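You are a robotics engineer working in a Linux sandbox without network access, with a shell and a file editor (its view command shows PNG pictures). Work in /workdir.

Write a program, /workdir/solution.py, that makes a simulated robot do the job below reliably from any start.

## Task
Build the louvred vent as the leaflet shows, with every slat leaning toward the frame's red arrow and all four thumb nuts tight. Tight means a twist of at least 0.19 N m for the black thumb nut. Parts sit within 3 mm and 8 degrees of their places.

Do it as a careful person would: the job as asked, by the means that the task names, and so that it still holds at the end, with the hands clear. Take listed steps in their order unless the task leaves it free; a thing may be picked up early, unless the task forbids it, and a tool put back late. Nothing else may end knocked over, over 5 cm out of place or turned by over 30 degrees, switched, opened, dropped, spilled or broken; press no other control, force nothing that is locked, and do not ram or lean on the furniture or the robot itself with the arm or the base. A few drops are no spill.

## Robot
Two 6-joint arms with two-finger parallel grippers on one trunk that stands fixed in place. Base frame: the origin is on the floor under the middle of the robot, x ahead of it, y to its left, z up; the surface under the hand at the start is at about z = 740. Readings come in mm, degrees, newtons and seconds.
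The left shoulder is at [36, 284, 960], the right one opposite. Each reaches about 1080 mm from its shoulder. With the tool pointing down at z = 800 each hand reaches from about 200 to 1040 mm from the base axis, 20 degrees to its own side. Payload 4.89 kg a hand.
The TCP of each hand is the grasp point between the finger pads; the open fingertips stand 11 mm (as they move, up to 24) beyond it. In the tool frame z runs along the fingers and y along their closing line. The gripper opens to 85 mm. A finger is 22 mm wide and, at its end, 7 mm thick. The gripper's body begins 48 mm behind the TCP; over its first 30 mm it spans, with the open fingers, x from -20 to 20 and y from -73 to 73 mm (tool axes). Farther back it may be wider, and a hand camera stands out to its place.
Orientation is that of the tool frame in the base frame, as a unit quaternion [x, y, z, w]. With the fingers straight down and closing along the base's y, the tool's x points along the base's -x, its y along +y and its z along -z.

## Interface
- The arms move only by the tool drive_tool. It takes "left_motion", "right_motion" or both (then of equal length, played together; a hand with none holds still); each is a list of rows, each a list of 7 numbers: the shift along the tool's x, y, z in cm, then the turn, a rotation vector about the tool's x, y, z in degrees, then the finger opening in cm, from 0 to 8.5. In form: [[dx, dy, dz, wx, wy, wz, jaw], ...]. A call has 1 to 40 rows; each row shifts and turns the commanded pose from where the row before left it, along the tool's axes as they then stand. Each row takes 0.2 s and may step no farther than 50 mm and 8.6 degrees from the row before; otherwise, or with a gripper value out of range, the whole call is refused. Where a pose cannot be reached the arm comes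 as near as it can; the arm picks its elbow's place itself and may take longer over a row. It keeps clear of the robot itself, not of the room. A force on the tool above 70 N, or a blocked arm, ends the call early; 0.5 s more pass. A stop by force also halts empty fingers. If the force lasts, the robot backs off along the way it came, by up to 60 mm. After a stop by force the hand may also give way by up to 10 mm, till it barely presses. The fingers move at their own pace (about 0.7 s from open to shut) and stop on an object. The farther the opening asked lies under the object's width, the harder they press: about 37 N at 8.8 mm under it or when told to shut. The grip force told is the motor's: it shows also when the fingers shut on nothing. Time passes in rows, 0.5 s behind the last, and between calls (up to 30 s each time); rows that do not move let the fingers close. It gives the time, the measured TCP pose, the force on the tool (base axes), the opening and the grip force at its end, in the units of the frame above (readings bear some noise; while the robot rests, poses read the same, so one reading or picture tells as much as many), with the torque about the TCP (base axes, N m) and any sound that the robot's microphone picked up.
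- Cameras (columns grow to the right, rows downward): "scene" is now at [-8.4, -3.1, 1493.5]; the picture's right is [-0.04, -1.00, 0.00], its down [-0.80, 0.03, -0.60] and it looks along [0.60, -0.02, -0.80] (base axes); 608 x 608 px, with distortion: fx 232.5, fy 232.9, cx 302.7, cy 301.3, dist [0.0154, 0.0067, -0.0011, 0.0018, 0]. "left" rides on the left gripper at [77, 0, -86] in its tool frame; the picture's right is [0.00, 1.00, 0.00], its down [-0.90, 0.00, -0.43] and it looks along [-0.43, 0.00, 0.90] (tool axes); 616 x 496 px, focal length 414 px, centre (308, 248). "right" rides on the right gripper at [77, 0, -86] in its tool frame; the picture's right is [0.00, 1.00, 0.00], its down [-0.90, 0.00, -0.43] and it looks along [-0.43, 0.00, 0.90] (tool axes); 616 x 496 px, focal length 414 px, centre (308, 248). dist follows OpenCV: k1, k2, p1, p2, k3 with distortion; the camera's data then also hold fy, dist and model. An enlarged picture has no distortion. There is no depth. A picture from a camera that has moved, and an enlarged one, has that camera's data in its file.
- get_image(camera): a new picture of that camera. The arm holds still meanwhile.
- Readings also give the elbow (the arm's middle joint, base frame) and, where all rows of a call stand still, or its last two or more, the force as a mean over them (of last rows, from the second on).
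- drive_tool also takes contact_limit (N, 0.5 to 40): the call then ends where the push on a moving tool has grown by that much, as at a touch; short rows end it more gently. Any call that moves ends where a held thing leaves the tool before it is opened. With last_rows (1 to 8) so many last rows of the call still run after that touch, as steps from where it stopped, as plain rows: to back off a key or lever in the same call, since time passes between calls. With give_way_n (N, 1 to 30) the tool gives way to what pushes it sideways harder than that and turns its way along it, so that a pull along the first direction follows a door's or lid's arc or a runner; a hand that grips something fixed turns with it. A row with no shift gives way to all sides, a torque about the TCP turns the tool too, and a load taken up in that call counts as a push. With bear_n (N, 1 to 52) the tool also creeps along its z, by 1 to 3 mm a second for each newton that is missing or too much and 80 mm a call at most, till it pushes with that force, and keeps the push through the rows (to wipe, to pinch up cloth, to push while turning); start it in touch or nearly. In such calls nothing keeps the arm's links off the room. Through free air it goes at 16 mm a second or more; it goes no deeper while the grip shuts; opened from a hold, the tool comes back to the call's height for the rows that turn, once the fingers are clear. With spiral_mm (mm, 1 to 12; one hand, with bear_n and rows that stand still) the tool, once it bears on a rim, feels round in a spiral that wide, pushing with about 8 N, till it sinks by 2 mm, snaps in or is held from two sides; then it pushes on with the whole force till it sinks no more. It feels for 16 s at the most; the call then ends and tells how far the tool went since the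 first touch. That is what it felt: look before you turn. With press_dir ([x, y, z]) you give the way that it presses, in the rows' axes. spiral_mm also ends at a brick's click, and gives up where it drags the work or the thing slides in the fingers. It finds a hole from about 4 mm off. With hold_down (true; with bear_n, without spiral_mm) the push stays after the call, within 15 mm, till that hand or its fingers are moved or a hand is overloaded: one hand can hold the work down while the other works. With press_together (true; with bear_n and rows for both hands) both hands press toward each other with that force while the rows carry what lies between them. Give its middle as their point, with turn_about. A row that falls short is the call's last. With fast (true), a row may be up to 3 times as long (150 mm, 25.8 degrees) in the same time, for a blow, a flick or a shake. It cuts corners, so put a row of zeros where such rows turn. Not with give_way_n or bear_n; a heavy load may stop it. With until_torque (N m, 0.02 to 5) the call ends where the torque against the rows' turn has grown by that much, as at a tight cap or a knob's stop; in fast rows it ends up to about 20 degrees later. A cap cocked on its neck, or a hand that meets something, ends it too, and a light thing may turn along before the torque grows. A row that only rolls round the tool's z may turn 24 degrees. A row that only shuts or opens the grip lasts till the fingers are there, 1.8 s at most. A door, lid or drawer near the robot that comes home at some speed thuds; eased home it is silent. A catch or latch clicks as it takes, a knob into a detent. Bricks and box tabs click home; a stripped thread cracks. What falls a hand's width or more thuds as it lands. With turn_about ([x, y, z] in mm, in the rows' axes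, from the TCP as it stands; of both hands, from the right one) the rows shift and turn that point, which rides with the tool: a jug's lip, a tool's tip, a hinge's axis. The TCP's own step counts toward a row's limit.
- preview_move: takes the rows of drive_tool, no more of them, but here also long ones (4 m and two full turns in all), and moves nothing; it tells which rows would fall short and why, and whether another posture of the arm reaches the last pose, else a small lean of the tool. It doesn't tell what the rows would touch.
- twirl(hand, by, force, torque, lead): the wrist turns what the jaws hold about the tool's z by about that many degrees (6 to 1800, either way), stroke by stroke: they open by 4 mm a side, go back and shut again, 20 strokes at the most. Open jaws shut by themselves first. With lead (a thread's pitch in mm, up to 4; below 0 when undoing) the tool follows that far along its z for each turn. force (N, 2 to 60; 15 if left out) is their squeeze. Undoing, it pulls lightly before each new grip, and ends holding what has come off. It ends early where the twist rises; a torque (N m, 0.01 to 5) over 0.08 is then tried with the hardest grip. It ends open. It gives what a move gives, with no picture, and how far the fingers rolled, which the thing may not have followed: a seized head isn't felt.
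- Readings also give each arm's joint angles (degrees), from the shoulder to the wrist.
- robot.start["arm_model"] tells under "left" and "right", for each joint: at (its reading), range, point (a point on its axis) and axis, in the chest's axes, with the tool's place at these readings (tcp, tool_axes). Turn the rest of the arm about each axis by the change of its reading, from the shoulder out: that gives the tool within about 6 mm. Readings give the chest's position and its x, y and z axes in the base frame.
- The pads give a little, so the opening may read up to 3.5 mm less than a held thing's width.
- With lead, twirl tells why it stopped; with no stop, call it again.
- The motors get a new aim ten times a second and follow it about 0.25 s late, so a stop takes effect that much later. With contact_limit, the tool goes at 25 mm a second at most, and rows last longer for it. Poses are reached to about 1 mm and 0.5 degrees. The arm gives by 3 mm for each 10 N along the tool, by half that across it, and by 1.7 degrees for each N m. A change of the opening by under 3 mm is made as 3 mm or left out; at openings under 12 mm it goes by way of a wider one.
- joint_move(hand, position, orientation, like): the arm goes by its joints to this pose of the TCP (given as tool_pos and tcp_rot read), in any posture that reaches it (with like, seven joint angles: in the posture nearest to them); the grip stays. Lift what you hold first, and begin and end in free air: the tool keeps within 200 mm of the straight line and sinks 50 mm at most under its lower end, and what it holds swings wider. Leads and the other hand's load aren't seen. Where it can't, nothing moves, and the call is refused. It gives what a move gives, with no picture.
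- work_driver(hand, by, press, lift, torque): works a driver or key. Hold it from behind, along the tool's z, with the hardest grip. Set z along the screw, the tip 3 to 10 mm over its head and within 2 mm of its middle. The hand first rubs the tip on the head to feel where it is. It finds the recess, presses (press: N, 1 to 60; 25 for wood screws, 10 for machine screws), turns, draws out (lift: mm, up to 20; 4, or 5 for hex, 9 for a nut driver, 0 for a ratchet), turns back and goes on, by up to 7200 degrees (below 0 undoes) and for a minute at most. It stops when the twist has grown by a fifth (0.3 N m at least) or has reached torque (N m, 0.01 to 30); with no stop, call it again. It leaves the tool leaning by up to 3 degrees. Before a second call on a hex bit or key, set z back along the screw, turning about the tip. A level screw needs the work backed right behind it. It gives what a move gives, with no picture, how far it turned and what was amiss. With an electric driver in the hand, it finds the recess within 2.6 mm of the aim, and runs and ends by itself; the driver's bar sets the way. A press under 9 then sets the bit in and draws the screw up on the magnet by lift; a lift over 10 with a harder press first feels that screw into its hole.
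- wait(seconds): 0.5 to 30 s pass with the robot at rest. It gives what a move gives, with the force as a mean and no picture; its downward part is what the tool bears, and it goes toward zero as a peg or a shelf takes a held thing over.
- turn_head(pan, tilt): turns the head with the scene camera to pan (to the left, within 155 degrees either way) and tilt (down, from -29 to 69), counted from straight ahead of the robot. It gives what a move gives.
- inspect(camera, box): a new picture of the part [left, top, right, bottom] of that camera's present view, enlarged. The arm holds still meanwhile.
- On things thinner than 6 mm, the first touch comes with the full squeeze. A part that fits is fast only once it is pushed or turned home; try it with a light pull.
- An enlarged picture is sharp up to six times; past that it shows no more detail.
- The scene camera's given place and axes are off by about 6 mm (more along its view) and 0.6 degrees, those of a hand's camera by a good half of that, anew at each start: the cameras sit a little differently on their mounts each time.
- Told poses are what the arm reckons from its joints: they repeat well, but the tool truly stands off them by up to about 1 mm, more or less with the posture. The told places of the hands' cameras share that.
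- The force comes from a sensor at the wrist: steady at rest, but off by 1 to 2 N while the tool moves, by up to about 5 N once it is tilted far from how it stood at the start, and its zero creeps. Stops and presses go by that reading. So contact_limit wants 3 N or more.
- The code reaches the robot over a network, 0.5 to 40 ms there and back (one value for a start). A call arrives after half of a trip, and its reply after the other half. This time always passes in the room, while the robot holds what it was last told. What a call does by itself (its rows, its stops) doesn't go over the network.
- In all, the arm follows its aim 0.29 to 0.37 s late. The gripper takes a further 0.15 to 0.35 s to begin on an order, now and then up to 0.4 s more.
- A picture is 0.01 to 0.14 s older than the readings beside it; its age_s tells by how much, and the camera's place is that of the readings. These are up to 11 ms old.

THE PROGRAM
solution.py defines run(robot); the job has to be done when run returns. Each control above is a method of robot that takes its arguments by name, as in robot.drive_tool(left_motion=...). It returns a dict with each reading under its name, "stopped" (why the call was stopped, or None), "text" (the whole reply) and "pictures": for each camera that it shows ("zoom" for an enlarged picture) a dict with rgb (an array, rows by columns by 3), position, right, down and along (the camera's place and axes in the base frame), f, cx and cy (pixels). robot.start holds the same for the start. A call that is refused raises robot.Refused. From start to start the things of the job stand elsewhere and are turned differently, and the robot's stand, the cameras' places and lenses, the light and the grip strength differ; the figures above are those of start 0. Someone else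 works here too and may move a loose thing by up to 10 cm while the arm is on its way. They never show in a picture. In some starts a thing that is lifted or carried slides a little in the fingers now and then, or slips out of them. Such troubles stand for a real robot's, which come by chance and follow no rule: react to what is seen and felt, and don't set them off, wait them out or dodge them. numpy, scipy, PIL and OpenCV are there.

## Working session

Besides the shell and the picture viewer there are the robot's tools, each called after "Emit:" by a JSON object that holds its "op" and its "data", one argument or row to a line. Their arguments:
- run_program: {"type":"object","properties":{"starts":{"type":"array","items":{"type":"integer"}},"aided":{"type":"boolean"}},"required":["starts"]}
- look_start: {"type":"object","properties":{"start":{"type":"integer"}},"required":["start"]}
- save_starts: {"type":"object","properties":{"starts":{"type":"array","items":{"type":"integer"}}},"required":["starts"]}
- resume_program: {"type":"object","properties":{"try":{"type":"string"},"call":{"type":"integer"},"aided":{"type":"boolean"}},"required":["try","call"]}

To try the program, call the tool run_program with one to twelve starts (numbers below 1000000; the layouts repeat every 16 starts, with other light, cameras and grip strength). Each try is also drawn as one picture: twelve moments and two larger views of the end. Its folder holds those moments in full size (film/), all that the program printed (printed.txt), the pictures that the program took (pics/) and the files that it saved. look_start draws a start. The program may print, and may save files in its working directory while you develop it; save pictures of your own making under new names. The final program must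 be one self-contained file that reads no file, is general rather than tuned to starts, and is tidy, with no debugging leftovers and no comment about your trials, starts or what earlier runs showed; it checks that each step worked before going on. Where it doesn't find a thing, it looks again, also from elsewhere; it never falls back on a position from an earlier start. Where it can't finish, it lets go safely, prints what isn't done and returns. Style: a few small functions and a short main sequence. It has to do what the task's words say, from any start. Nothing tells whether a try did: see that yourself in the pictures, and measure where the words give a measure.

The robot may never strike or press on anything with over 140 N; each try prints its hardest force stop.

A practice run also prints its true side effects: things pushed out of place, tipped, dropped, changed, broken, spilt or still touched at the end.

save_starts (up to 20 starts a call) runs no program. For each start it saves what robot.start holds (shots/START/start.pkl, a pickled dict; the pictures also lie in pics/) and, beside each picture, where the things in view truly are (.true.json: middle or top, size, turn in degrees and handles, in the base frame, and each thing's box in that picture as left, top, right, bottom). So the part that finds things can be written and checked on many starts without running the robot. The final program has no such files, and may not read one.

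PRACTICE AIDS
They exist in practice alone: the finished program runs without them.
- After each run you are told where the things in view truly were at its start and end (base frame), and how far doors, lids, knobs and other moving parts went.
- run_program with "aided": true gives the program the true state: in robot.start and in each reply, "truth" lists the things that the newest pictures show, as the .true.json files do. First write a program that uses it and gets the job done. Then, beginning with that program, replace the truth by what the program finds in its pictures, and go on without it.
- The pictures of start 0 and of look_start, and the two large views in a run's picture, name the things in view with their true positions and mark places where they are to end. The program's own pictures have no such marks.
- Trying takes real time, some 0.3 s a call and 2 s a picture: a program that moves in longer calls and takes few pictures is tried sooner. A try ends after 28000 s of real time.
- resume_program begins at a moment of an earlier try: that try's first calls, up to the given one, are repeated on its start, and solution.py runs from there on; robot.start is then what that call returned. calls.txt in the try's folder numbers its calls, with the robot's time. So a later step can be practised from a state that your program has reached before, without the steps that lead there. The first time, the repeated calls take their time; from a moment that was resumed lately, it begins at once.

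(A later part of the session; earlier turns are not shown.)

```bash
cd /workdir; cat src/00_geometry.py src/10_shapes.py src/20_vision.py
```

```text
"""Builds the louvred vent: combs, slats, sleeves, guard and thumb nuts, in the leaflet's order.

Lengths are in mm, angles in degrees, poses are 4 x 4 matrices in the base frame.
"""
from collections import Counter
from contextlib import suppress
from functools import cache, cached_property
from itertools import product
from typing import NamedTuple

import cv2
import numpy as np
from numpy.linalg import inv, norm
from scipy.fft import irfft2, next_fast_len, rfft2
from scipy.spatial import ConvexHull
from scipy.spatial.transform import Rotation

cv2.setNumThreads(1)

TABLE = 740
SIDES = (-1, 1)


# ---------------------------------------------------------------- geometry

def shift(x=0, y=0, z=0):
    pose = np.eye(4)
    pose[:3, 3] = x, y, z
    return pose


def turn(x=0, y=0, z=0):
    pose = np.eye(4)
    pose[:3, :3] = cv2.Rodrigues(np.radians([x, y, z]))[0]
    return pose


def turn_of(pose):
    return Rotation.from_matrix(pose[:3, :3]).as_rotvec(degrees=True)


def apply(pose, points):
    return np.asarray(points) @ pose[:3, :3].T + pose[:3, 3]


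def motion(step):
    return shift(*step[:3]) @ turn(*step[3:])


def level(pose):
    """Upright axes at a pose's origin, with y along the heading of the pose's y."""
    return shift(*pose[:3, 3]) @ turn(z=np.degrees(np.arctan2(-pose[0, 1], pose[1, 1])))


def on_table(pose):
    return shift(z=TABLE - pose[2, 3]) @ level(pose)


def apart(one, other):
    """How much two poses differ, a turn counting as the way that it moves a point 30 mm from the middle."""
    return norm((one - other) * (30, 30, 30, 1))


def wrapped(angle):
    return (angle + 180) % 360 - 180


def unit(vectors):
    return vectors / (norm(vectors, axis=-1, keepdims=True) + 1e-9)


class Solid:
    """A convex body: its corners, the planes that bound it and points along its edges."""

    def __init__(self, corners):
        self.corners = np.array(corners, float)
        hull = ConvexHull(self.corners)
        self.planes, self.triangles = np.unique(hull.equations.round(4), axis=0), self.corners[hull.simplices]

    def points(self):
        return np.vstack([np.linspace(a, b, int(norm(b - a) / 3) + 2)
                          for triangle in self.triangles for a, b in zip(triangle, np.roll(triangle, 1, 0))])


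def box(xs, ys, zs):
    return Solid(list(product(xs, ys, zs)))


def prism(outline, zs):
    return Solid([(x, y, z) for x, y in outline for z in zs])


def rod(radius, zs, x=0, y=0, facets=20):
    angles = np.arange(facets) * 2 * np.pi / facets
    return prism(zip(x + radius * np.cos(angles), y + radius * np.sin(angles)), zs)


def hull(*solids):
    return Solid(np.vstack([solid.corners for solid in solids]))


def pierced(solids, eye, points, reach):
    """Which rays from the eye meet a solid within reach times the way to their point."""
    planes = np.vstack([solid.planes for solid in solids]).astype('f4')
    firsts = np.cumsum([0] + [len(solid.planes) for solid in solids[:-1]])
    slope = planes[:, :3] @ (points - eye).T.astype('f4') + np.float32(1e-9)
    way = -(planes[:, :3] @ eye + planes[:, 3]).astype('f4')[:, None] / slope
    enter = np.maximum.reduceat(np.where(slope < 0, way, 0), firsts)
    leave = np.minimum.reduceat(np.where(slope > 0, way, reach), firsts)
    return (np.maximum(enter, 0) < np.minimum(leave, reach)).any(0)


def gap(solids, points):
    """The least distance from the solids to the points; below zero where they overlap."""
    return min((points @ solid.planes[:, :3].T + solid.planes[:, 3]).max(1).min(initial=99) for solid in solids)


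def first(entry):
    return entry[0]


def best(scored):
    return max(scored, key=first)[1]


# ---------------------------------------------------------------- shapes

# Mixes of red, green and blue in which a colour stands out. Metal may stand out either way.
TINTS = {'teal': (-1, .5, .5), 'dark': (-.5, -.4, -.1), 'black': (-1.1, -.3, .75), 'pale': (-1, 0, 1.3),
         'red': (1, -1, 0), 'grey': (-1.2, 0, 1.2), 'bright': (0, .3, .7), 'metal': (-1.3, 0, 1.8)}
STUDS = [(104 * i, 58 * j) for i, j in ((-1, -1), (1, 1), (1, -1), (-1, 1))]
SLOTS = (np.arange(8) - 3.5) * 21


class Shape:
    """A rigid kind of thing. Its body and each mark on it is a tint with convex solids.

    rests lists how it usually lies, as a turn about its y and a height; tumbles lists the turns that it may have
    on top of other things. It looks alike every period degrees.
    """

    def __init__(self, name, body, *marks, rests=((0, 0),), tumbles=(0,), period=180):
        self.name, self.solids, self.period = name, body[1], period
        self.layers = [layer for layer in (body, *marks) if layer[0]]
        self.holes, self.pins = ([solid for tint, solids in marks if tint == kind for solid in solids]
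                                 for kind in ('dark', 'metal'))
        self.rests = [shift(z=TABLE + height) @ turn(y=tilt) for tilt, height in rests]
        self.corners = np.vstack([solid.corners for solid in self.solids])
        self.radius = norm(self.corners, axis=1).max()
        self.odd_rests = [shift(z=lift) @ self.resting(turn(y=tilt)) for lift in (4, 24, 44) for tilt in tumbles]
        if period:                                              # long things also lean on others or lie on the studs
            self.odd_rests += [shift(z=lift) @ self.resting(turn(x=pitch) @ turn(y=tilt))
                               for tilt, _ in rests[:3] for lift, pitch in ((2, 13), (63, 0))]

    def resting(self, attitude):
        return shift(*-attitude[:2, 3], TABLE - self.bottom(attitude)) @ attitude

    def bottom(self, pose):
        return apply(pose, self.corners)[:, 2].min()

    @cached_property
    def points(self):
        points = np.vstack([solid.points() for solid in self.solids + self.pins])
        return points[np.unique((points / 1.5).round(), axis=0, return_index=True)[1]]


def frame_shape():
    """The tray's sides are in the shade, so they are cut away under its white top faces."""
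    profile, tray = [(0, 7), (2, 7), (6, 2), (8, 2)], []
    for s in SIDES:
        tray += [box((-124, 124), (45 * s, 76 * s), (1.9, 2)), box((90 * s, 124 * s), (-76, 76), (1.9, 2)),
                 Solid([(i * (130 - inset), s * (82 - inset), z) for i in SIDES for inset, z in profile]),
                 Solid([(s * (130 - inset), i * (82 - inset), z) for i in SIDES for inset, z in profile])]
    arrow = prism([(124, 0), (98, 22), (98, -22)], (2, 2.3))
    studs = [hull(rod(3, (2, 58), x, y, 10), rod(1.9, (58, 63), x, y, 10)) for x, y in STUDS]
    return Shape('frame', ('bright', tray), ('red', [arrow]), ('metal', studs), period=360)


def comb_shape():
    body = [box((-11, 11), (-116, 116), (-10, -8))]
    for wall in (-11, -9), (9, 11):
        body.append(box(wall, (-116, 116), (-10, -4)))
        for a, b in zip([-116, *(SLOTS + 1.2)], [*(SLOTS - 1.2), 116]):
            top = [(a + 1.7 * (a > -116), 10), (b - 1.7 * (b < 116), 10)]
            body.append(Solid([(x, y, z) for y, z in [*product((a, b), (-5, 8)), *top] for x in wall]))
    return Shape('comb', ('black', body), rests=[(0, 10), (90, 11), (180, 10)], tumbles=(0, 45, 90))


def slat_shape():
    blade = Solid([(6.15 * s + .65 * t, y, 7.4 * s - .55 * t) for s, t, y in product(SIDES, SIDES, (-43.8, 43.8))])
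    foot, tab = box((-7, -5.3), (-71.6, 71.6), (-19.8, -7.4)), box((5.3, 7), (-43.8, 43.8), (7.4, 19.8))
    return Shape('slat', ('teal', [foot, blade, tab]), period=360,
                 rests=[(66.4, 3.4), (3, 29), (-113.6, 3.4), (30, 15)], tumbles=range(-180, 180, 30))


def guard_shape():
    plate = prism([(x * i, y * j) for x, y in ((64, 118), (69.7, 115.7), (72, 110))
                   for i, j in product(SIDES, SIDES)], (0, 2))
    holes = [rod(4, (2, 2.1), y, x) for x, y in STUDS]
    return Shape('guard', ('grey', [plate, box((-9, 9), (-45, 45), (2, 22))]), ('metal', holes), tumbles=(0, 15, 30))


def rack_shape():
    rails, tops = ([box((50 * s, 66 * s), (-125, 125), (low, 21)) for s in SIDES] for low in (0, 20.9))
    screws = [rod(3.5, (6, 6.1), 30 * i, 119 * j) for i, j in product(SIDES, SIDES)]
    return Shape('rack', (None, [box((-68, 68), (-125, 125), (0, 6)), *rails]), ('bright', tops),
                 ('pale', [box((-50, 50), (-125, 125), (6, 6.1))]), ('dark', screws))


def plate_shape():
    screws = [rod(3.5, (6, 6.1), 42 * i, 102 * j) for i, j in product(SIDES, SIDES)]
    pins = [rod(2.5, (6, 18), 28, y, 10) for y in (-82.5, -27.5, 27.5, 82.5)]
    return Shape('pin plate', ('bright', [box((-50, 50), (-110, 110), (5.9, 6))]), ('dark', screws), ('metal', pins),
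                 period=360)


def finger_tip(width):
    """How far the fingertips stand beyond the TCP at an opening."""
    return np.sqrt(57.5 ** 2 - (width / 2 - 5.7) ** 2) - 33.2


@cache
def pads_shape(width):
    rounded = [(6 + 5 * np.cos(a), 5 * np.sin(a) - 4.5) for a in np.radians(range(0, 91, 30))]
    return Shape('pads', ('dark', [
        Solid([(i * x, s * (width / 2 + y), finger_tip(width) + z)
               for x, z in [(11, -37), *rounded] for i in SIDES for y in (0, 6.7)]) for s in SIDES]))


@cache
def hand_shape(width):
    tip, inner, body = finger_tip(width), width / 2, []
    for s in SIDES:
        body.append(Solid([(x, s * (inner + y), tip - z) for x in (-7.5, 7.5)
                           for y, z in ((6, 6), (11.5, 6), (14, 14), (14, 38), (6, 38))]))
        body.append(Solid([(i * x, s * y, z) for i in SIDES for x, y, z in
                           ((14, inner + 2, tip - 40), (14, inner + 14, tip - 38), (14, inner + 34, tip - 48),
                            (20, 73, -60), (20, 60, -80), (20, inner / 2, -80))]))
    return Shape('hand', ('dark', body))


WRIST = [box((-20, 20), (-45, 45), (-80, -48)), box((-56, 42), (-45, 45), (-170, -78)),
         box((40, 96), (-28, 28), (-130, -70)), rod(65, (-310, -170), facets=8)]
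TRAY = box((-130, 130), (-82, 82), (0, 7))
FRAME, COMB, SLAT, GUARD = frame_shape(), comb_shape(), slat_shape(), guard_shape()
SLEEVE = Shape('sleeve', ('metal', [rod(7, (-23, 23))]), ('metal', [rod(7, (23 * s, 23.1 * s)) for s in SIDES]),
               *2 * [('dark', [rod(3.5, (23 * s, 23.1 * s)) for s in SIDES])],      # its surest mark counts twice
               rests=[(0, 23), (90, 7)], tumbles=(0, 30, 60, 90), period=0)
NUT = Shape('nut', ('black', [hull(rod(12.7, (-2, 7)), rod(11.7, (7, 8))), rod(7, (-8, -2))]),
            ('dark', [rod(3.25, (8 * s, 8.1 * s)) for s in SIDES]),
            rests=[(0, 8), (44, 10.6), (180, 8), (90, 13)], tumbles=(0, 44, 180, 90, 135), period=0)
RACK, PLATE = rack_shape(), plate_shape()
LEAFLET = Shape('leaflet', ('pale', [box((0, 4), (-210, 210), (z, z + 20)) for z in range(0, 320, 20)]),
                rests=[(30, 4)], period=360)


# ---------------------------------------------------------------- measuring in pictures

class View:
    """A pinhole picture with the camera's pose and the shapes that always block its sight."""

    def __init__(self, rgb, camera, focal, centre, blockers=()):
        self.rgb, self.camera, self.focal, self.centre = rgb.astype('f4'), camera, focal, np.array(centre)
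        self.blockers, self.tinted = list(blockers), {}

    def pixels(self, points):
        """Where points given in the camera's axes show."""
        return points[..., :2] / np.maximum(points[..., 2:], 1) * self.focal + self.centre

    def point(self, pixel, height):
        """The point at a height that shows at a pixel."""
        ray = self.camera[:3, :3] @ [*(pixel - self.centre) / self.focal, 1]
        return self.camera[:3, 3] + ray * (height - self.camera[2, 3]) / ray[2]

    def shows(self, pixels, margin=3):
        return ((pixels > margin) & (pixels < np.array(self.rgb.shape[1::-1]) - margin)).all(-1)

    def sample(self, tint, pixels):
        if tint not in self.tinted:
            mix = self.rgb @ np.float32(TINTS[tint])
            if tint == 'black':                                 # teal would pass for black in that mix
                mix -= 1.3 * (self.rgb[..., 1] - self.rgb[..., 0] - 5).clip(0)
            self.tinted[tint] = cv2.GaussianBlur(mix, (0, 0), .7)
        return cv2.remap(self.tinted[tint], pixels.astype('f4'), None, cv2.INTER_LINEAR,
                         borderMode=cv2.BORDER_REPLICATE)


def rim(view, solid, seen):
    """Points along a solid's silhouette, closer on its short sides, with their outward directions in the picture."""
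    flat = view.pixels(apply(seen, solid.corners))
    order = cv2.convexHull(flat.astype('f4'), returnPoints=False)[:, 0]
    order = np.append(order, order[0])
    sides = np.diff(flat[order], axis=0)
    run = np.append(0, np.cumsum(np.minimum(norm(sides, axis=1), 900) ** .5))
    at = np.interp(np.arange(.5, run[-1]), run, np.arange(len(run)))
    side, part = at.astype(int), (at % 1)[:, None]
    points = solid.corners[order[side]] * (1 - part) + solid.corners[order[side + 1]] * part
    return points, unit(sides[side, ::-1] * [1, -1])


def may_overlap(view, *pair):
    rays = [pose[:3, 3] - view.camera[:3, 3] for _, pose in pair]
    return norm(unit(rays[0]) - unit(rays[1])) < sum(shape.radius / norm(ray) for (shape, _), ray in zip(pair, rays))


def outline(view, shape, pose, others=()):
    """The visible outline of a shape: for each layer its tint, points and outward directions."""
    seen, layers = inv(view.camera) @ pose, []
    eye = inv(seen)[:3, 3]
    others = [*view.blockers, *(other for other in others if may_overlap(view, (shape, pose), other))]
    for tint, solids in shape.layers:
        points, outward = map(np.vstack, zip(*(rim(view, solid, seen) for solid in solids)))
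        ahead = apply(seen, points)
        beside = points + (outward * ahead[:, 2:] * 1.5 / view.focal) @ seen[:2, :3]
        keep = view.shows(view.pixels(ahead)) & (ahead[:, 2] > 20)
        if solids is shape.solids:
            keep[keep] = ~pierced(solids, eye, beside[keep], 9)
        else:
            keep[keep] = ~pierced(shape.solids, eye, points[keep], .998)
        for other, place in others:
            there = inv(place) @ pose
            keep[keep] = ~pierced(other.solids, apply(there, eye), apply(there, beside[keep]), .99)
        if keep.any():
            layers.append((tint, points[keep], outward[keep]))
    return layers


def edges(view, tint, pixels, outward, reach):
    """How far outward of each pixel the tint falls off, and how sure that edge is (0 to 1)."""
    steps = np.arange(-reach - 2, reach + 2.1)
    spots = pixels[:, None] + steps[:, None] * outward[:, None]
    profiles = np.array([view.sample(mix, spots) for mix in (tint, 'bright')])
    fall, dimming = profiles[..., :-2] - profiles[..., 2:]
    fall = np.hypot(fall, .7 * dimming) if tint == 'metal' else fall
    before, middle, after = fall[:, :-2], fall[:, 1:-1], fall[:, 2:]
    peaks = np.where((middle >= before) & (middle > after), middle, 0).clip(0)
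    top = np.arange(len(pixels)), (peaks * np.exp(-.5 * (steps[2:-2] / reach) ** 2)).argmax(1)
    fine = (before - after)[top] / np.minimum(2 * (before - 2 * middle + after)[top], -1e-3)
    return steps[2:-2][top[1]] + fine.clip(-1, 1), peaks[top] ** 2 / (peaks[top] ** 2 + 10 ** 2)


def solve(marks, poses, spread, values, reach):
    """Moves the values till the outlines lie on the pictures' edges; also gives the share that does.

    marks holds a view and an outline for each pose, in camera axes, that poses(values) gives.
    spread says how far each value may be from zero.
    """
    def project(values):
        return [view.pixels(apply(seen, points))
                for (view, layers), seen in zip(marks, poses(values)) for _, points, _ in layers]

    strands = [(view, tint, outward) for view, layers in marks for tint, _, outward in layers]
    if not strands:
        return values, 0
    normals, pixels = np.vstack([outward for *_, outward in strands]), project(values)
    found = [edges(view, tint, at, outward, reach) for (view, tint, outward), at in zip(strands, pixels)]
    (offset, sure), pixels = map(np.hstack, zip(*found)), np.vstack(pixels)
    slopes = np.array([((np.vstack(project(values + step)) - pixels) * normals).sum(1) / .01
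                       for step in .01 * np.eye(len(values))]).T
    stiffness, change = 1 / np.square(spread), np.zeros(len(values))
    for scale in np.geomspace(reach, max(.7, reach / 4), 5):
        weight = sure / (1 + ((offset - slopes @ change) / scale) ** 2) ** 2 / 4
        change = np.linalg.solve(slopes.T * weight @ slopes + np.diag(stiffness),
                                 slopes.T * weight @ offset - stiffness * values)
    return values + change, np.mean(sure * np.exp(-.5 * (offset - slopes @ change) ** 2 / 1.2 ** 2))


def fit(views, shape, pose, spread, others=(), pivot=None, riders=(), reaches=(8, 4, 2, 2)):
    """The pose near the given one at which a shape best matches the views, and how well (0 to 1).

    spread says how far it may shift along and turn about the axes of the pivot.
    riders are shapes that move with it, each with its pose on it.
    """
    pivot = level(pose) if pivot is None else pivot
    step, rest = np.zeros(6), inv(pivot) @ pose
    pairs = list(product(views, [(shape, np.eye(4)), *riders]))
    cameras = np.array([inv(view.camera) @ pivot for view, _ in pairs])
    seats = np.array([rest @ seat for _, (_, seat) in pairs])
    for reach in reaches:
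        marks = [(view, outline(view, kind, pivot @ motion(step) @ rest @ seat,
                                [other for other in others if kind is shape or other[0] is not kind]))
                 for view, (kind, seat) in pairs]
        step, match = solve(marks, lambda x: cameras @ motion(x) @ seats, spread, step, reach)
    return pivot @ motion(step) @ rest, match


def silhouette(view, solids, pose, corner=(0, 0), size=None, scale=1):
    """The part of a window of the picture that the solids cover."""
    seen, mask = inv(view.camera) @ pose, np.zeros(size or view.rgb.shape[:2], 'u1')
    for solid in solids:
        flat = (view.pixels(apply(seen, solid.corners)) - corner) / scale
        cv2.fillConvexPoly(mask, cv2.convexHull(np.int32(flat * 16)), 1, shift=4)
    return mask


def edge_sources(view, tint, corner, size, scale, within):
    """A window whose sum over an area is the length of that area's border at which the tint falls off."""
    grid = np.arange(size * 2) * scale / 2 - scale / 4
    grid = np.float32(np.dstack(np.meshgrid(grid, grid)) + corner)
    down, right = np.gradient(cv2.resize(cv2.GaussianBlur(view.sample(tint, grid), (0, 0), 1.5), (size, size)))
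    gain = 1 / np.sqrt(down ** 2 + right ** 2 + 8 ** 2)
    if within is not None:
        gain *= cv2.remap(within, grid[::2, ::2], None, cv2.INTER_NEAREST)
    return -np.gradient(down * gain, axis=0) - np.gradient(right * gain, axis=1)


def slide(view, shape, poses, margin, within=None):
    """Slides each pose sideways by up to margin mm to where it suits the picture; gives (score, pose) pairs."""
    middle = apply(inv(view.camera), poses[0][:3, 3])
    zoom = view.focal / middle[2]
    scale = max(1, zoom * shape.radius / 36)
    half, slack = int(1.2 * shape.radius * zoom / scale) + 2, int(margin * zoom / scale) + 1
    centre, size, found = view.pixels(middle), next_fast_len(2 * (half + slack), True), []
    sources = {tint: rfft2(edge_sources(view, tint, centre - (half + slack) * scale, size, scale, within))
               for tint, _ in shape.layers}
    for pose in poses:
        eye, total = apply(inv(pose), view.camera[:3, 3]), 0
        for tint, solids in shape.layers:
            if solids is not shape.solids:
                hidden = pierced(shape.solids, eye, np.array([solid.corners.mean(0) for solid in solids]), .999)
                solids = [solid for solid, gone in zip(solids, hidden) if not gone]
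            mask = silhouette(view, solids, pose, centre - half * scale, (size, size), scale).astype('f4')
            along = irfft2(sources[tint] * rfft2(mask).conj(), mask.shape)[:2 * slack + 1, :2 * slack + 1]
            total += (abs(along) if tint == 'metal' else along) - .3 * np.hypot(*np.gradient(mask)).sum()
        _, score, _, peak = cv2.minMaxLoc(total)
        pixel = view.pixels(apply(inv(view.camera), pose[:3, 3])) + (np.array(peak) - slack) * scale
        found.append((score, shift(*view.point(pixel, pose[2, 3]) - pose[:3, 3]) @ pose))
    return found
```

```bash
cd /workdir; cat src/25_survey.py src/30_arm.py
```

```text
# ---------------------------------------------------------------- finding things on the table

WOOD = np.float32([190, 165, 125])


def balanced(rgb):
    """The picture with exposure and colour cast set so that the table has its usual colour."""
    red, green, blue = np.moveaxis(rgb[::4, ::4].astype('f4'), 2, 0)
    wood = (red > 1.2 * blue) & (green > 1.12 * blue) & (red > 70)
    return rgb * (WOOD / np.median(rgb[::4, ::4][wood], 0) if wood.mean() > .05 else 1)


def camera_pose(picture):
    pose = shift(*picture['position'])
    axes = np.transpose([picture['right'], picture['down'], picture['along']])
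    pose[:3, :3] = Rotation.from_matrix(axes).as_matrix()
    return pose


def cast_of(picture):
    """A camera's colour cast, from the warmer half of what it shows of the table."""
    view = View(picture['rgb'], camera_pose(picture), picture['f'], (picture['cx'], picture['cy']))
    pixels = view.pixels(apply(inv(view.camera), list(product(range(450, 900, 10), range(-550, 550, 10), [TABLE]))))
    colours = view.rgb[tuple(np.int32(pixels[view.shows(pixels)]).T[::-1])]
    warmth = colours[:, 1] - colours[:, 2]
    return np.median(colours[warmth >= np.median(warmth)], 0) / WOOD


def view_of(picture, cast, camera, blockers=()):
    centre = picture['cx'] - .5, picture['cy'] - .5
    return View(balanced(picture['rgb'] / cast), camera, picture['f'], centre, blockers)


def top_view(views):
    """Views from one place joined into one that looks straight down, a millimetre to the pixel."""
    eye = views[0].camera[:3, 3]
    camera, focal = shift(*eye) @ turn(x=180) @ turn(z=90), eye[2] - TABLE
    centre, size = (720 - eye[1], 1200 - eye[0]), (1560, 900)
    total, weight = 0, 1e-20
    for view in views:
        warp = lens(focal, *centre) @ (inv(camera) @ view.camera)[:3, :3] @ inv(lens(view.focal, *view.centre))
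        blend = np.outer(*map(np.hanning, view.rgb.shape[:2])) ** 2
        for shape, pose in view.blockers:
            blend *= ~cover(view, shape.solids, pose)
        tile = cv2.warpPerspective(np.dstack([view.rgb * blend[..., None], blend]).astype('f4'), warp, size)
        total, weight = total + tile[..., :3], weight + tile[..., 3:]
    return View(total / weight, camera, focal, centre, views[0].blockers)


def lens(focal, cx, cy):
    return np.array([[focal, 0, cx], [0, focal, cy], [0, 0, 1]])


class Thing:
    """Something on the table. A part that is built in has a seat: its pose on the frame."""

    def __init__(self, shape, pose, inspected=False):
        self.shape, self.pose, self.inspected = shape, pose, inspected
        self.seat, self.tight = None, False

    def __getitem__(self, index):
        return (self.shape, self.pose)[index]


def colour_masks(view):
    """The pixels of each colour within the table's edges."""
    red, green, blue = np.moveaxis(cv2.GaussianBlur(view.rgb, (0, 0), 1), 2, 0)
    brown, teal, dark = (blue < .76 * red - 3) & (green > .6 * red), green + blue > 2.3 * red + 25, green < 105
    plain = ~teal & ~brown & (red > 0)
    lit = cv2.erode(np.uint8(brown & (red > 140)), np.ones((5, 5)))
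    border = max(cv2.findContours(lit, cv2.RETR_EXTERNAL, cv2.CHAIN_APPROX_SIMPLE)[0], key=cv2.contourArea)
    table = cv2.fillConvexPoly(np.zeros_like(lit), cv2.convexHull(border), 1) > 0
    _, labels, boxes, _ = cv2.connectedComponentsWithStats(np.uint8(dark))
    masks = {'brown': brown, 'teal': teal, 'red': red > green + 70, 'silver': plain & ~dark, 'dark': plain & dark,
             'white': plain & (blue > 165), 'grey': plain & (85 < green) & (green < 190) & (blue > .87 * red),
             'speck': (boxes[:, 2:4].max(1) < 10)[labels]}
    return {colour: mask & table for colour, mask in masks.items()}


def front_edge(view):
    """The x at which the table begins: the longest line across the view where its top gives way to its darker face."""
    blue = cv2.GaussianBlur(view.rgb[..., 2], (0, 0), 1)
    darker = (blue[4:] < .88 * blue[:-4]) & (blue[4:] > 20) & colour_masks(view)['brown'][:-4]
    way, angle = cv2.HoughLines(np.uint8(darker), 1, .002, 1, min_theta=1.5, max_theta=1.64)[0, 0]
    column = view.centre[0]
    return view.point(np.array([column, (way - column * np.cos(angle)) / np.sin(angle)]), TABLE)[0]


def guesses(view, shape, rests, ray, margin, within):
    """For each way that a shape may lie, and either way round, its likeliest pose near a line of sight."""
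    for rest in rests:
        x, y, _ = ray[0] + (ray[1] - ray[0]) * (rest[2, 3] - ray[0][2]) / (ray[1] - ray[0])[2]
        span = shape.period if abs(rest[2, 2]) > .9999 else 360
        yaws = np.linspace(0, span, max(1, round(span * min(shape.radius, 150) / 380)), endpoint=False)
        scored = slide(view, shape, [shift(x, y) @ turn(z=yaw) @ rest for yaw in yaws], margin, within)
        winner = best(scored)
        yield winner
        if span == 360:
            yield best([entry for entry in scored if entry[1][:3, 1] @ winner[:3, 1] < 0])


def likeliest(views, shape, fits, others):
    """Of several fits, the one that explains most of the edges in the views; earlier ones are favoured."""
    scored = []
    for rank, (pose, match) in enumerate(fits):
        seen, whole = (sum(len(points) for view in views for _, points, _ in outline(view, shape, pose, hiding))
                       for hiding in (others, ()))
        match *= min(1, 2.5 * seen / (whole + 1))
        scored.append(((match - .3) * seen ** .7 * .97 ** min(rank, 4), (pose, match)))
    return best(scored)


def identify(view, shape, blob, others):
    """The pose at which a shape explains a patch of the view from above, and its match."""
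    spots = np.argwhere(blob)[:, ::-1]
    ray = view.camera[:3, 3], view.point(spots[norm(spots - spots.mean(0), axis=1).argmin()], TABLE)
    spread = {SLAT: (9, 9, .3, 1, 10, 9), FRAME: (30, 30, 9, .6, .6, 9)}.get(shape, (30, 30, .1, .05, .05, 9))
    reaches = (24, 12, 6, 3, 2)[0 if shape.radius > 130 else 2:]
    return likeliest([view], shape, [fit([view], shape, guess, spread, others, reaches=reaches) for guess in guesses(
        view, shape, shape.rests, ray, shape.radius + 5, None if shape is FRAME else grown(blob, 8))], others)


def locate(views, shape, ray, margin, others, known=()):
    """How a part lies near a line of sight, from close views, and its match.

    Odd ways to lie, and poses next to the best one, are tried only if the usual ones don't explain the views well.
    """
    def starts(rests):
        return [guess for view, within in clues for guess in guesses(view, shape, rests, ray, margin, within)]

    def fits(poses, spread=(8, 8, 10, 12, 12, 8), doubt=.1):
        found = [fit(views, shape, pose, spread, others, reaches=(12, 6, 3, 2)) for pose in poses]
        return [(pose, match * possible(shape, pose, others) - doubt) for pose, match in found]

    clues = [(views[0], None)] if known else novelties(views[0], shape, others)
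    usual = (5, 5, 4, 3, 10, 5) if shape is SLAT else (5, 5, 4, 1, 1, 5)
    pose, match = likeliest(views, shape, fits([*known, *starts(shape.rests)], usual, 0), others)
    if match < .62:
        pose, match = likeliest(views, shape, [(pose, match), *fits(starts(shape.odd_rests))], others)
    for _ in range(3):
        if shape.period and .25 < match < .7:
            pose, match = likeliest(views, shape, [(pose, match), *fits(neighbours(pose))], others)
    return pose, match


def neighbours(pose):
    return [pose @ turn(y=180)] + [near for side in SIDES for near in (
        pose @ shift(y=10 * side), shift(z=7 * side) @ pose, pose @ turn(x=5 * side), pose @ turn(y=90 * side))]


def possible(shape, pose, others):
    """Whether a part at a pose is neither in the table nor in another thing, but for a slat in the rack's slots."""
    def clashes(kind, seen):
        return (kind is shape and gap([hull(*kind.solids)], seen[None, :3, 3]) < 2
                or (shape, kind) != (SLAT, RACK) and gap(kind.solids, apply(seen, shape.points[::5])) < -3)

    return shape.bottom(pose) > TABLE - 3 and not any(clashes(kind, inv(place) @ pose) for kind, place in others)


def novelties(view, shape, others):
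    """Pictures and masks in which to look for a new part: edges off the known outlines, and its unexplained colour."""
    borders = sum(cv2.morphologyEx(silhouette(view, kind.solids, pose), cv2.MORPH_GRADIENT, np.ones((7, 7)))
                  for kind, pose in [*others, *view.blockers])
    colour = {kind: colour for kind, colour, *_ in SIGNS}[shape]
    patches = unexplained(view, colour_masks(view), colour, [*others, *view.blockers])
    painted = np.multiply.outer(100 * cv2.medianBlur(np.uint8(patches), 7), TINTS[shape.layers[0][0]])
    return [(view, np.uint8(borders == 0)), (View(painted, view.camera, view.focal, view.centre), None)]


def grown(mask, margin):
    return cv2.dilate(np.uint8(mask), np.ones((2 * margin + 1,) * 2))


def cover(view, solids, pose):
    return grown(silhouette(view, solids, pose), 4) > 0


def unexplained(view, masks, colour, things):
    """The pixels of a colour that the known things don't account for."""
    free = masks[colour].copy()
    for kind, pose in things:
        free &= ~cover(view, kind.holes + kind.pins * (colour != 'speck'), pose) | masks['teal']
        if kind not in BACKDROPS.get(colour, ()):
            free &= ~cover(view, kind.solids, pose)
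    return free


def largest_patch(mask):
    _, labels = cv2.connectedComponents(grown(mask, 2))
    return mask & (labels == np.bincount(labels[mask], minlength=1).argmax())


COUNTS = {LEAFLET: 1, FRAME: 1, GUARD: 1, PLATE: 1, RACK: 1, COMB: 2, SLAT: 8, NUT: 4, SLEEVE: 4}
# What gives a shape away: a colour, the least patch of that (mm2) and the least match of the outline there.
SIGNS = [(LEAFLET, 'white', 30000, .4), (FRAME, 'red', 150, .5), (GUARD, 'grey', 8000, .5), (PLATE, 'white', 8000, .5),
         (RACK, 'white', 2500, .45), (COMB, 'dark', 2200, .45), (SLAT, 'teal', 250, .35), (NUT, 'dark', 250, .45),
         (SLEEVE, 'speck', 15, .58), (SLEEVE, 'silver', 120, .55)]
# The things against which a colour stands out.
BACKDROPS = {'dark': (FRAME, PLATE, GUARD, RACK), 'teal': (FRAME, PLATE, GUARD, RACK, COMB), 'silver': (SLAT,),
             'speck': set(COUNTS) - {LEAFLET}}


def candidates(view, shape, free, patch, least, others):
    """The matches and poses at which a shape explains patches of a mask."""
    while (blob := largest_patch(free)).sum() >= patch:
        pose, match = identify(view, shape, blob, others)
        explained = cover(view, shape.solids, pose) & free
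        if DEBUG: print('   ', shape.name, blob.sum(), pose[:3, 3], round(match, 2), explained.sum())  # dev
        if match > least and explained.sum() >= patch:
            yield match, pose
            blob = explained
        free = free & ~blob


def surfaced(view, shape, pose):
    """A pose, drawn toward the camera till it is no longer in the table."""
    sight = (view.camera - pose)[:3, 3]
    return shift(*sight * max(0, TABLE - shape.bottom(pose)) / sight[2]) @ pose


def search(view, things, shapes=COUNTS):
    """Adds to the things those that the view shows besides them, the clearest first."""
    masks = colour_masks(view)
    for shape, colour, patch, least in SIGNS:
        count = COUNTS[shape] - sum(thing.shape is shape for thing in things)
        if count <= 0 or shape not in shapes:
            continue
        free = unexplained(view, masks, colour, things)
        for match, pose in sorted(candidates(view, shape, free, patch, least, things), key=first, reverse=True):
            own = cover(view, shape.solids, pose) & free
            if count and own.sum() >= patch:
                things.append(Thing(shape, surfaced(view, shape, pose) if shape is SLAT else pose))
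                things[-1].match = match  # dev
                count, free = count - 1, free & ~own
DEBUG = False  # dev


# ---------------------------------------------------------------- arms

DOWN = turn(y=180)
MOUNT = shift(76.8, 0, -86.2) @ turn(y=-25.5) @ turn(z=90)


class Setback(Exception):
    """A step didn't work; the table has to be looked at again."""


def lean_and_yaw(tool):
    """A tool's attitude as a lean out of the vertical after a turn about it."""
    axis = np.array([tool[1, 2], -tool[0, 2], 0])
    lean = unit(axis) * np.degrees(np.arctan2(norm(axis), -tool[2, 2]))
    upright = turn(*-lean) @ tool @ DOWN
    return lean, np.degrees(np.arctan2(upright[1, 0], upright[0, 0]))


class Arm:
    def __init__(self, robot, side):
        self.robot, self.side, self.sign = robot, side, 1 if side == 'left' else -1
        self.base = np.array([60, 420 * self.sign, 960])
        self.home = shift(480, 580 * self.sign, 1060) @ DOWN
        self.mount, self.cast, self.jaw = MOUNT, cast_of(robot.start['pictures'][side]), 85
        self.load = self.hold = self.lost = None
        self.read(robot.start)

    def read(self, reply):
        self.pose = shift(*reply[f'{self.side}_tool_pos'])
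        self.pose[:3, :3] = Rotation.from_quat(reply[f'{self.side}_tcp_rot']).as_matrix()
        self.width, self.force, self.torque = (
            np.array(reply[f'{self.side}_{name}']) for name in ('grip_width', 'force', 'wrist_torque'))
        return reply

    @property
    def downward(self):
        return (-self.pose[2, :3]).tolist()

    def posture(self, tool):
        """For a tool pose: the way from the shoulder to the forearm's end, the wrist's roll and the arm's heading."""
        wrist = tool[:3, 3] - 242 * tool[:3, 2] - self.base
        heading = np.arctan2(wrist[1], wrist[0]) + self.sign * np.arcsin(min(1, 134 / norm(wrist[:2])))
        across = np.array([-np.sin(heading), np.cos(heading), 0])
        link = unit(np.cross(tool[:3, 2], across))
        roll = np.arctan2(-tool[:3, 1] @ link, -tool[:3, 0] @ link)
        return wrist + 134 * self.sign * across - 100 * link, np.degrees(roll), np.degrees(heading)

    def side_yaw(self, tool):
        """A yaw about square to that of a tool pose, on the side to which the wrist can roll."""
        return lean_and_yaw(tool)[1] - 80 * np.sign(self.posture(tool)[1])

    def reaches(self, tool, spare=0):
        stretch, roll, _ = self.posture(tool)
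        return 200 < norm(stretch) < 810 - spare and abs(roll) < 170 - 2 * spare and tool[2, 2] < -.5

    def path(self, start, goal, step=45):
        """Poses on the straight way to a goal, rolling the way that the wrist can."""
        (lean, yaw), (goal_lean, goal_yaw) = lean_and_yaw(start), lean_and_yaw(goal)
        swing = sum(self.posture(goal)[1:]) - sum(self.posture(start)[1:])
        swing += wrapped(goal_yaw - yaw - swing)
        way, tilt = goal[:3, 3] - start[:3, 3], goal_lean - lean
        count = int(max(norm(way) / step, (abs(swing) + norm(tilt)) / 8.4)) + 1
        return [shift(*start[:3, 3] + t * way) @ turn(*lean + t * tilt) @ turn(z=yaw + t * swing) @ DOWN
                for t in np.arange(1, count + 1) / count]

    def drive(self, steps, **limits):
        """Plays steps of the tool; tells why they were stopped, if they were."""
        rows = [[*map(float, [*step[:3, 3] / 10, *turn_of(step), self.jaw / 10])] for step in steps]
        for first in range(0, len(rows), 40):
            reply = self.read(self.robot.drive_tool(**{f'{self.side}_motion': rows[first:first + 40]}, **limits))
            if self.load and self.width < 1:
                self.load, self.lost = None, self.load
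                raise Setback(f'the {self.lost.shape.name} has slipped out')
            if reply['stopped']:
                log('stopped', self.pose[:3, 3], self.force, self.width, reply['stopped'][:60])  # dev
                return reply['stopped']
        return None

    def move(self, *goals, step=45, **limits):
        poses = [self.pose]
        for goal in goals:
            poses += self.path(poses[-1], goal, step)
        return self.drive([inv(a) @ b for a, b in zip(poses, poses[1:])], **limits)

    def settle(self, goal):
        """Takes out what is left of an error, in the whole millimetres and half degrees that the arm follows."""
        for _ in range(2):
            way, angle = goal[:3, 3] - self.pose[:3, 3], turn_of(goal @ inv(self.pose))
            error = np.array([way.round() * (abs(way) > (.65, .65, 1.5)),
                              (angle * 2).round() / 2 * (abs(angle) > (.6, .6, .33))])
            if not error.any() or abs(error).max() > 4:
                break
            self.drive([motion((error @ self.pose[:3, :3]).ravel())])

    def grip(self, jaw, rows=1, **limits):
        self.jaw = jaw
        self.drive([np.eye(4)] * rows, **limits)

    def view(self):
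        picture = self.robot.get_image(camera=self.side)['pictures'][self.side]
        tool = camera_pose(picture) @ inv(MOUNT)
        tool[:3, 3] = self.pose[:3, 3]
        fingers = [(shape(round(float(self.width), 1)), tool) for shape in (pads_shape, hand_shape)]
        return view_of(picture, self.cast, tool @ self.mount, fingers)


def calibrate(arm, views, frame):
    """Finds how the hand's camera sits, from its own fingertips and from views of the frame."""
    def poses(values):
        camera = inv(MOUNT @ motion(values[:6]))
        return [seen for tool in tools for seen in (camera @ inv(tool) @ frame @ motion(values[6:]), camera)]

    tools, values = [view.blockers[0][1] for view in views], np.zeros(12)
    for reach in 24, 24, 16, 8, 4, 2, 2:
        marks = []
        for view, tool in zip(views, tools):
            view.camera, pads = tool @ MOUNT @ motion(values[:6]), view.blockers[0][0]
            points, outward = map(np.vstack, zip(*(rim(view, pad, inv(view.camera) @ tool) for pad in pads.solids)))
            back, inner = points[:, 2].max() - points[:, 2], abs(points[:, 1]) < abs(points[:, 1]).min() + .1
            bare = (back < 6) | inner & (back < 30)
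            marks += [(view, outline(view, FRAME, frame @ motion(values[6:]))),
                      (view, [('dark', points[bare], outward[bare])])]
        values, match = solve(marks, poses, (4, 4, 6, .5, .5, .5, 20, 20, .1, .02, .02, 5), values, reach)
    arm.mount = MOUNT @ motion(values[:6])
    log('calibrated', arm.side, values, match)  # dev
    return frame @ motion(values[6:]), match
```

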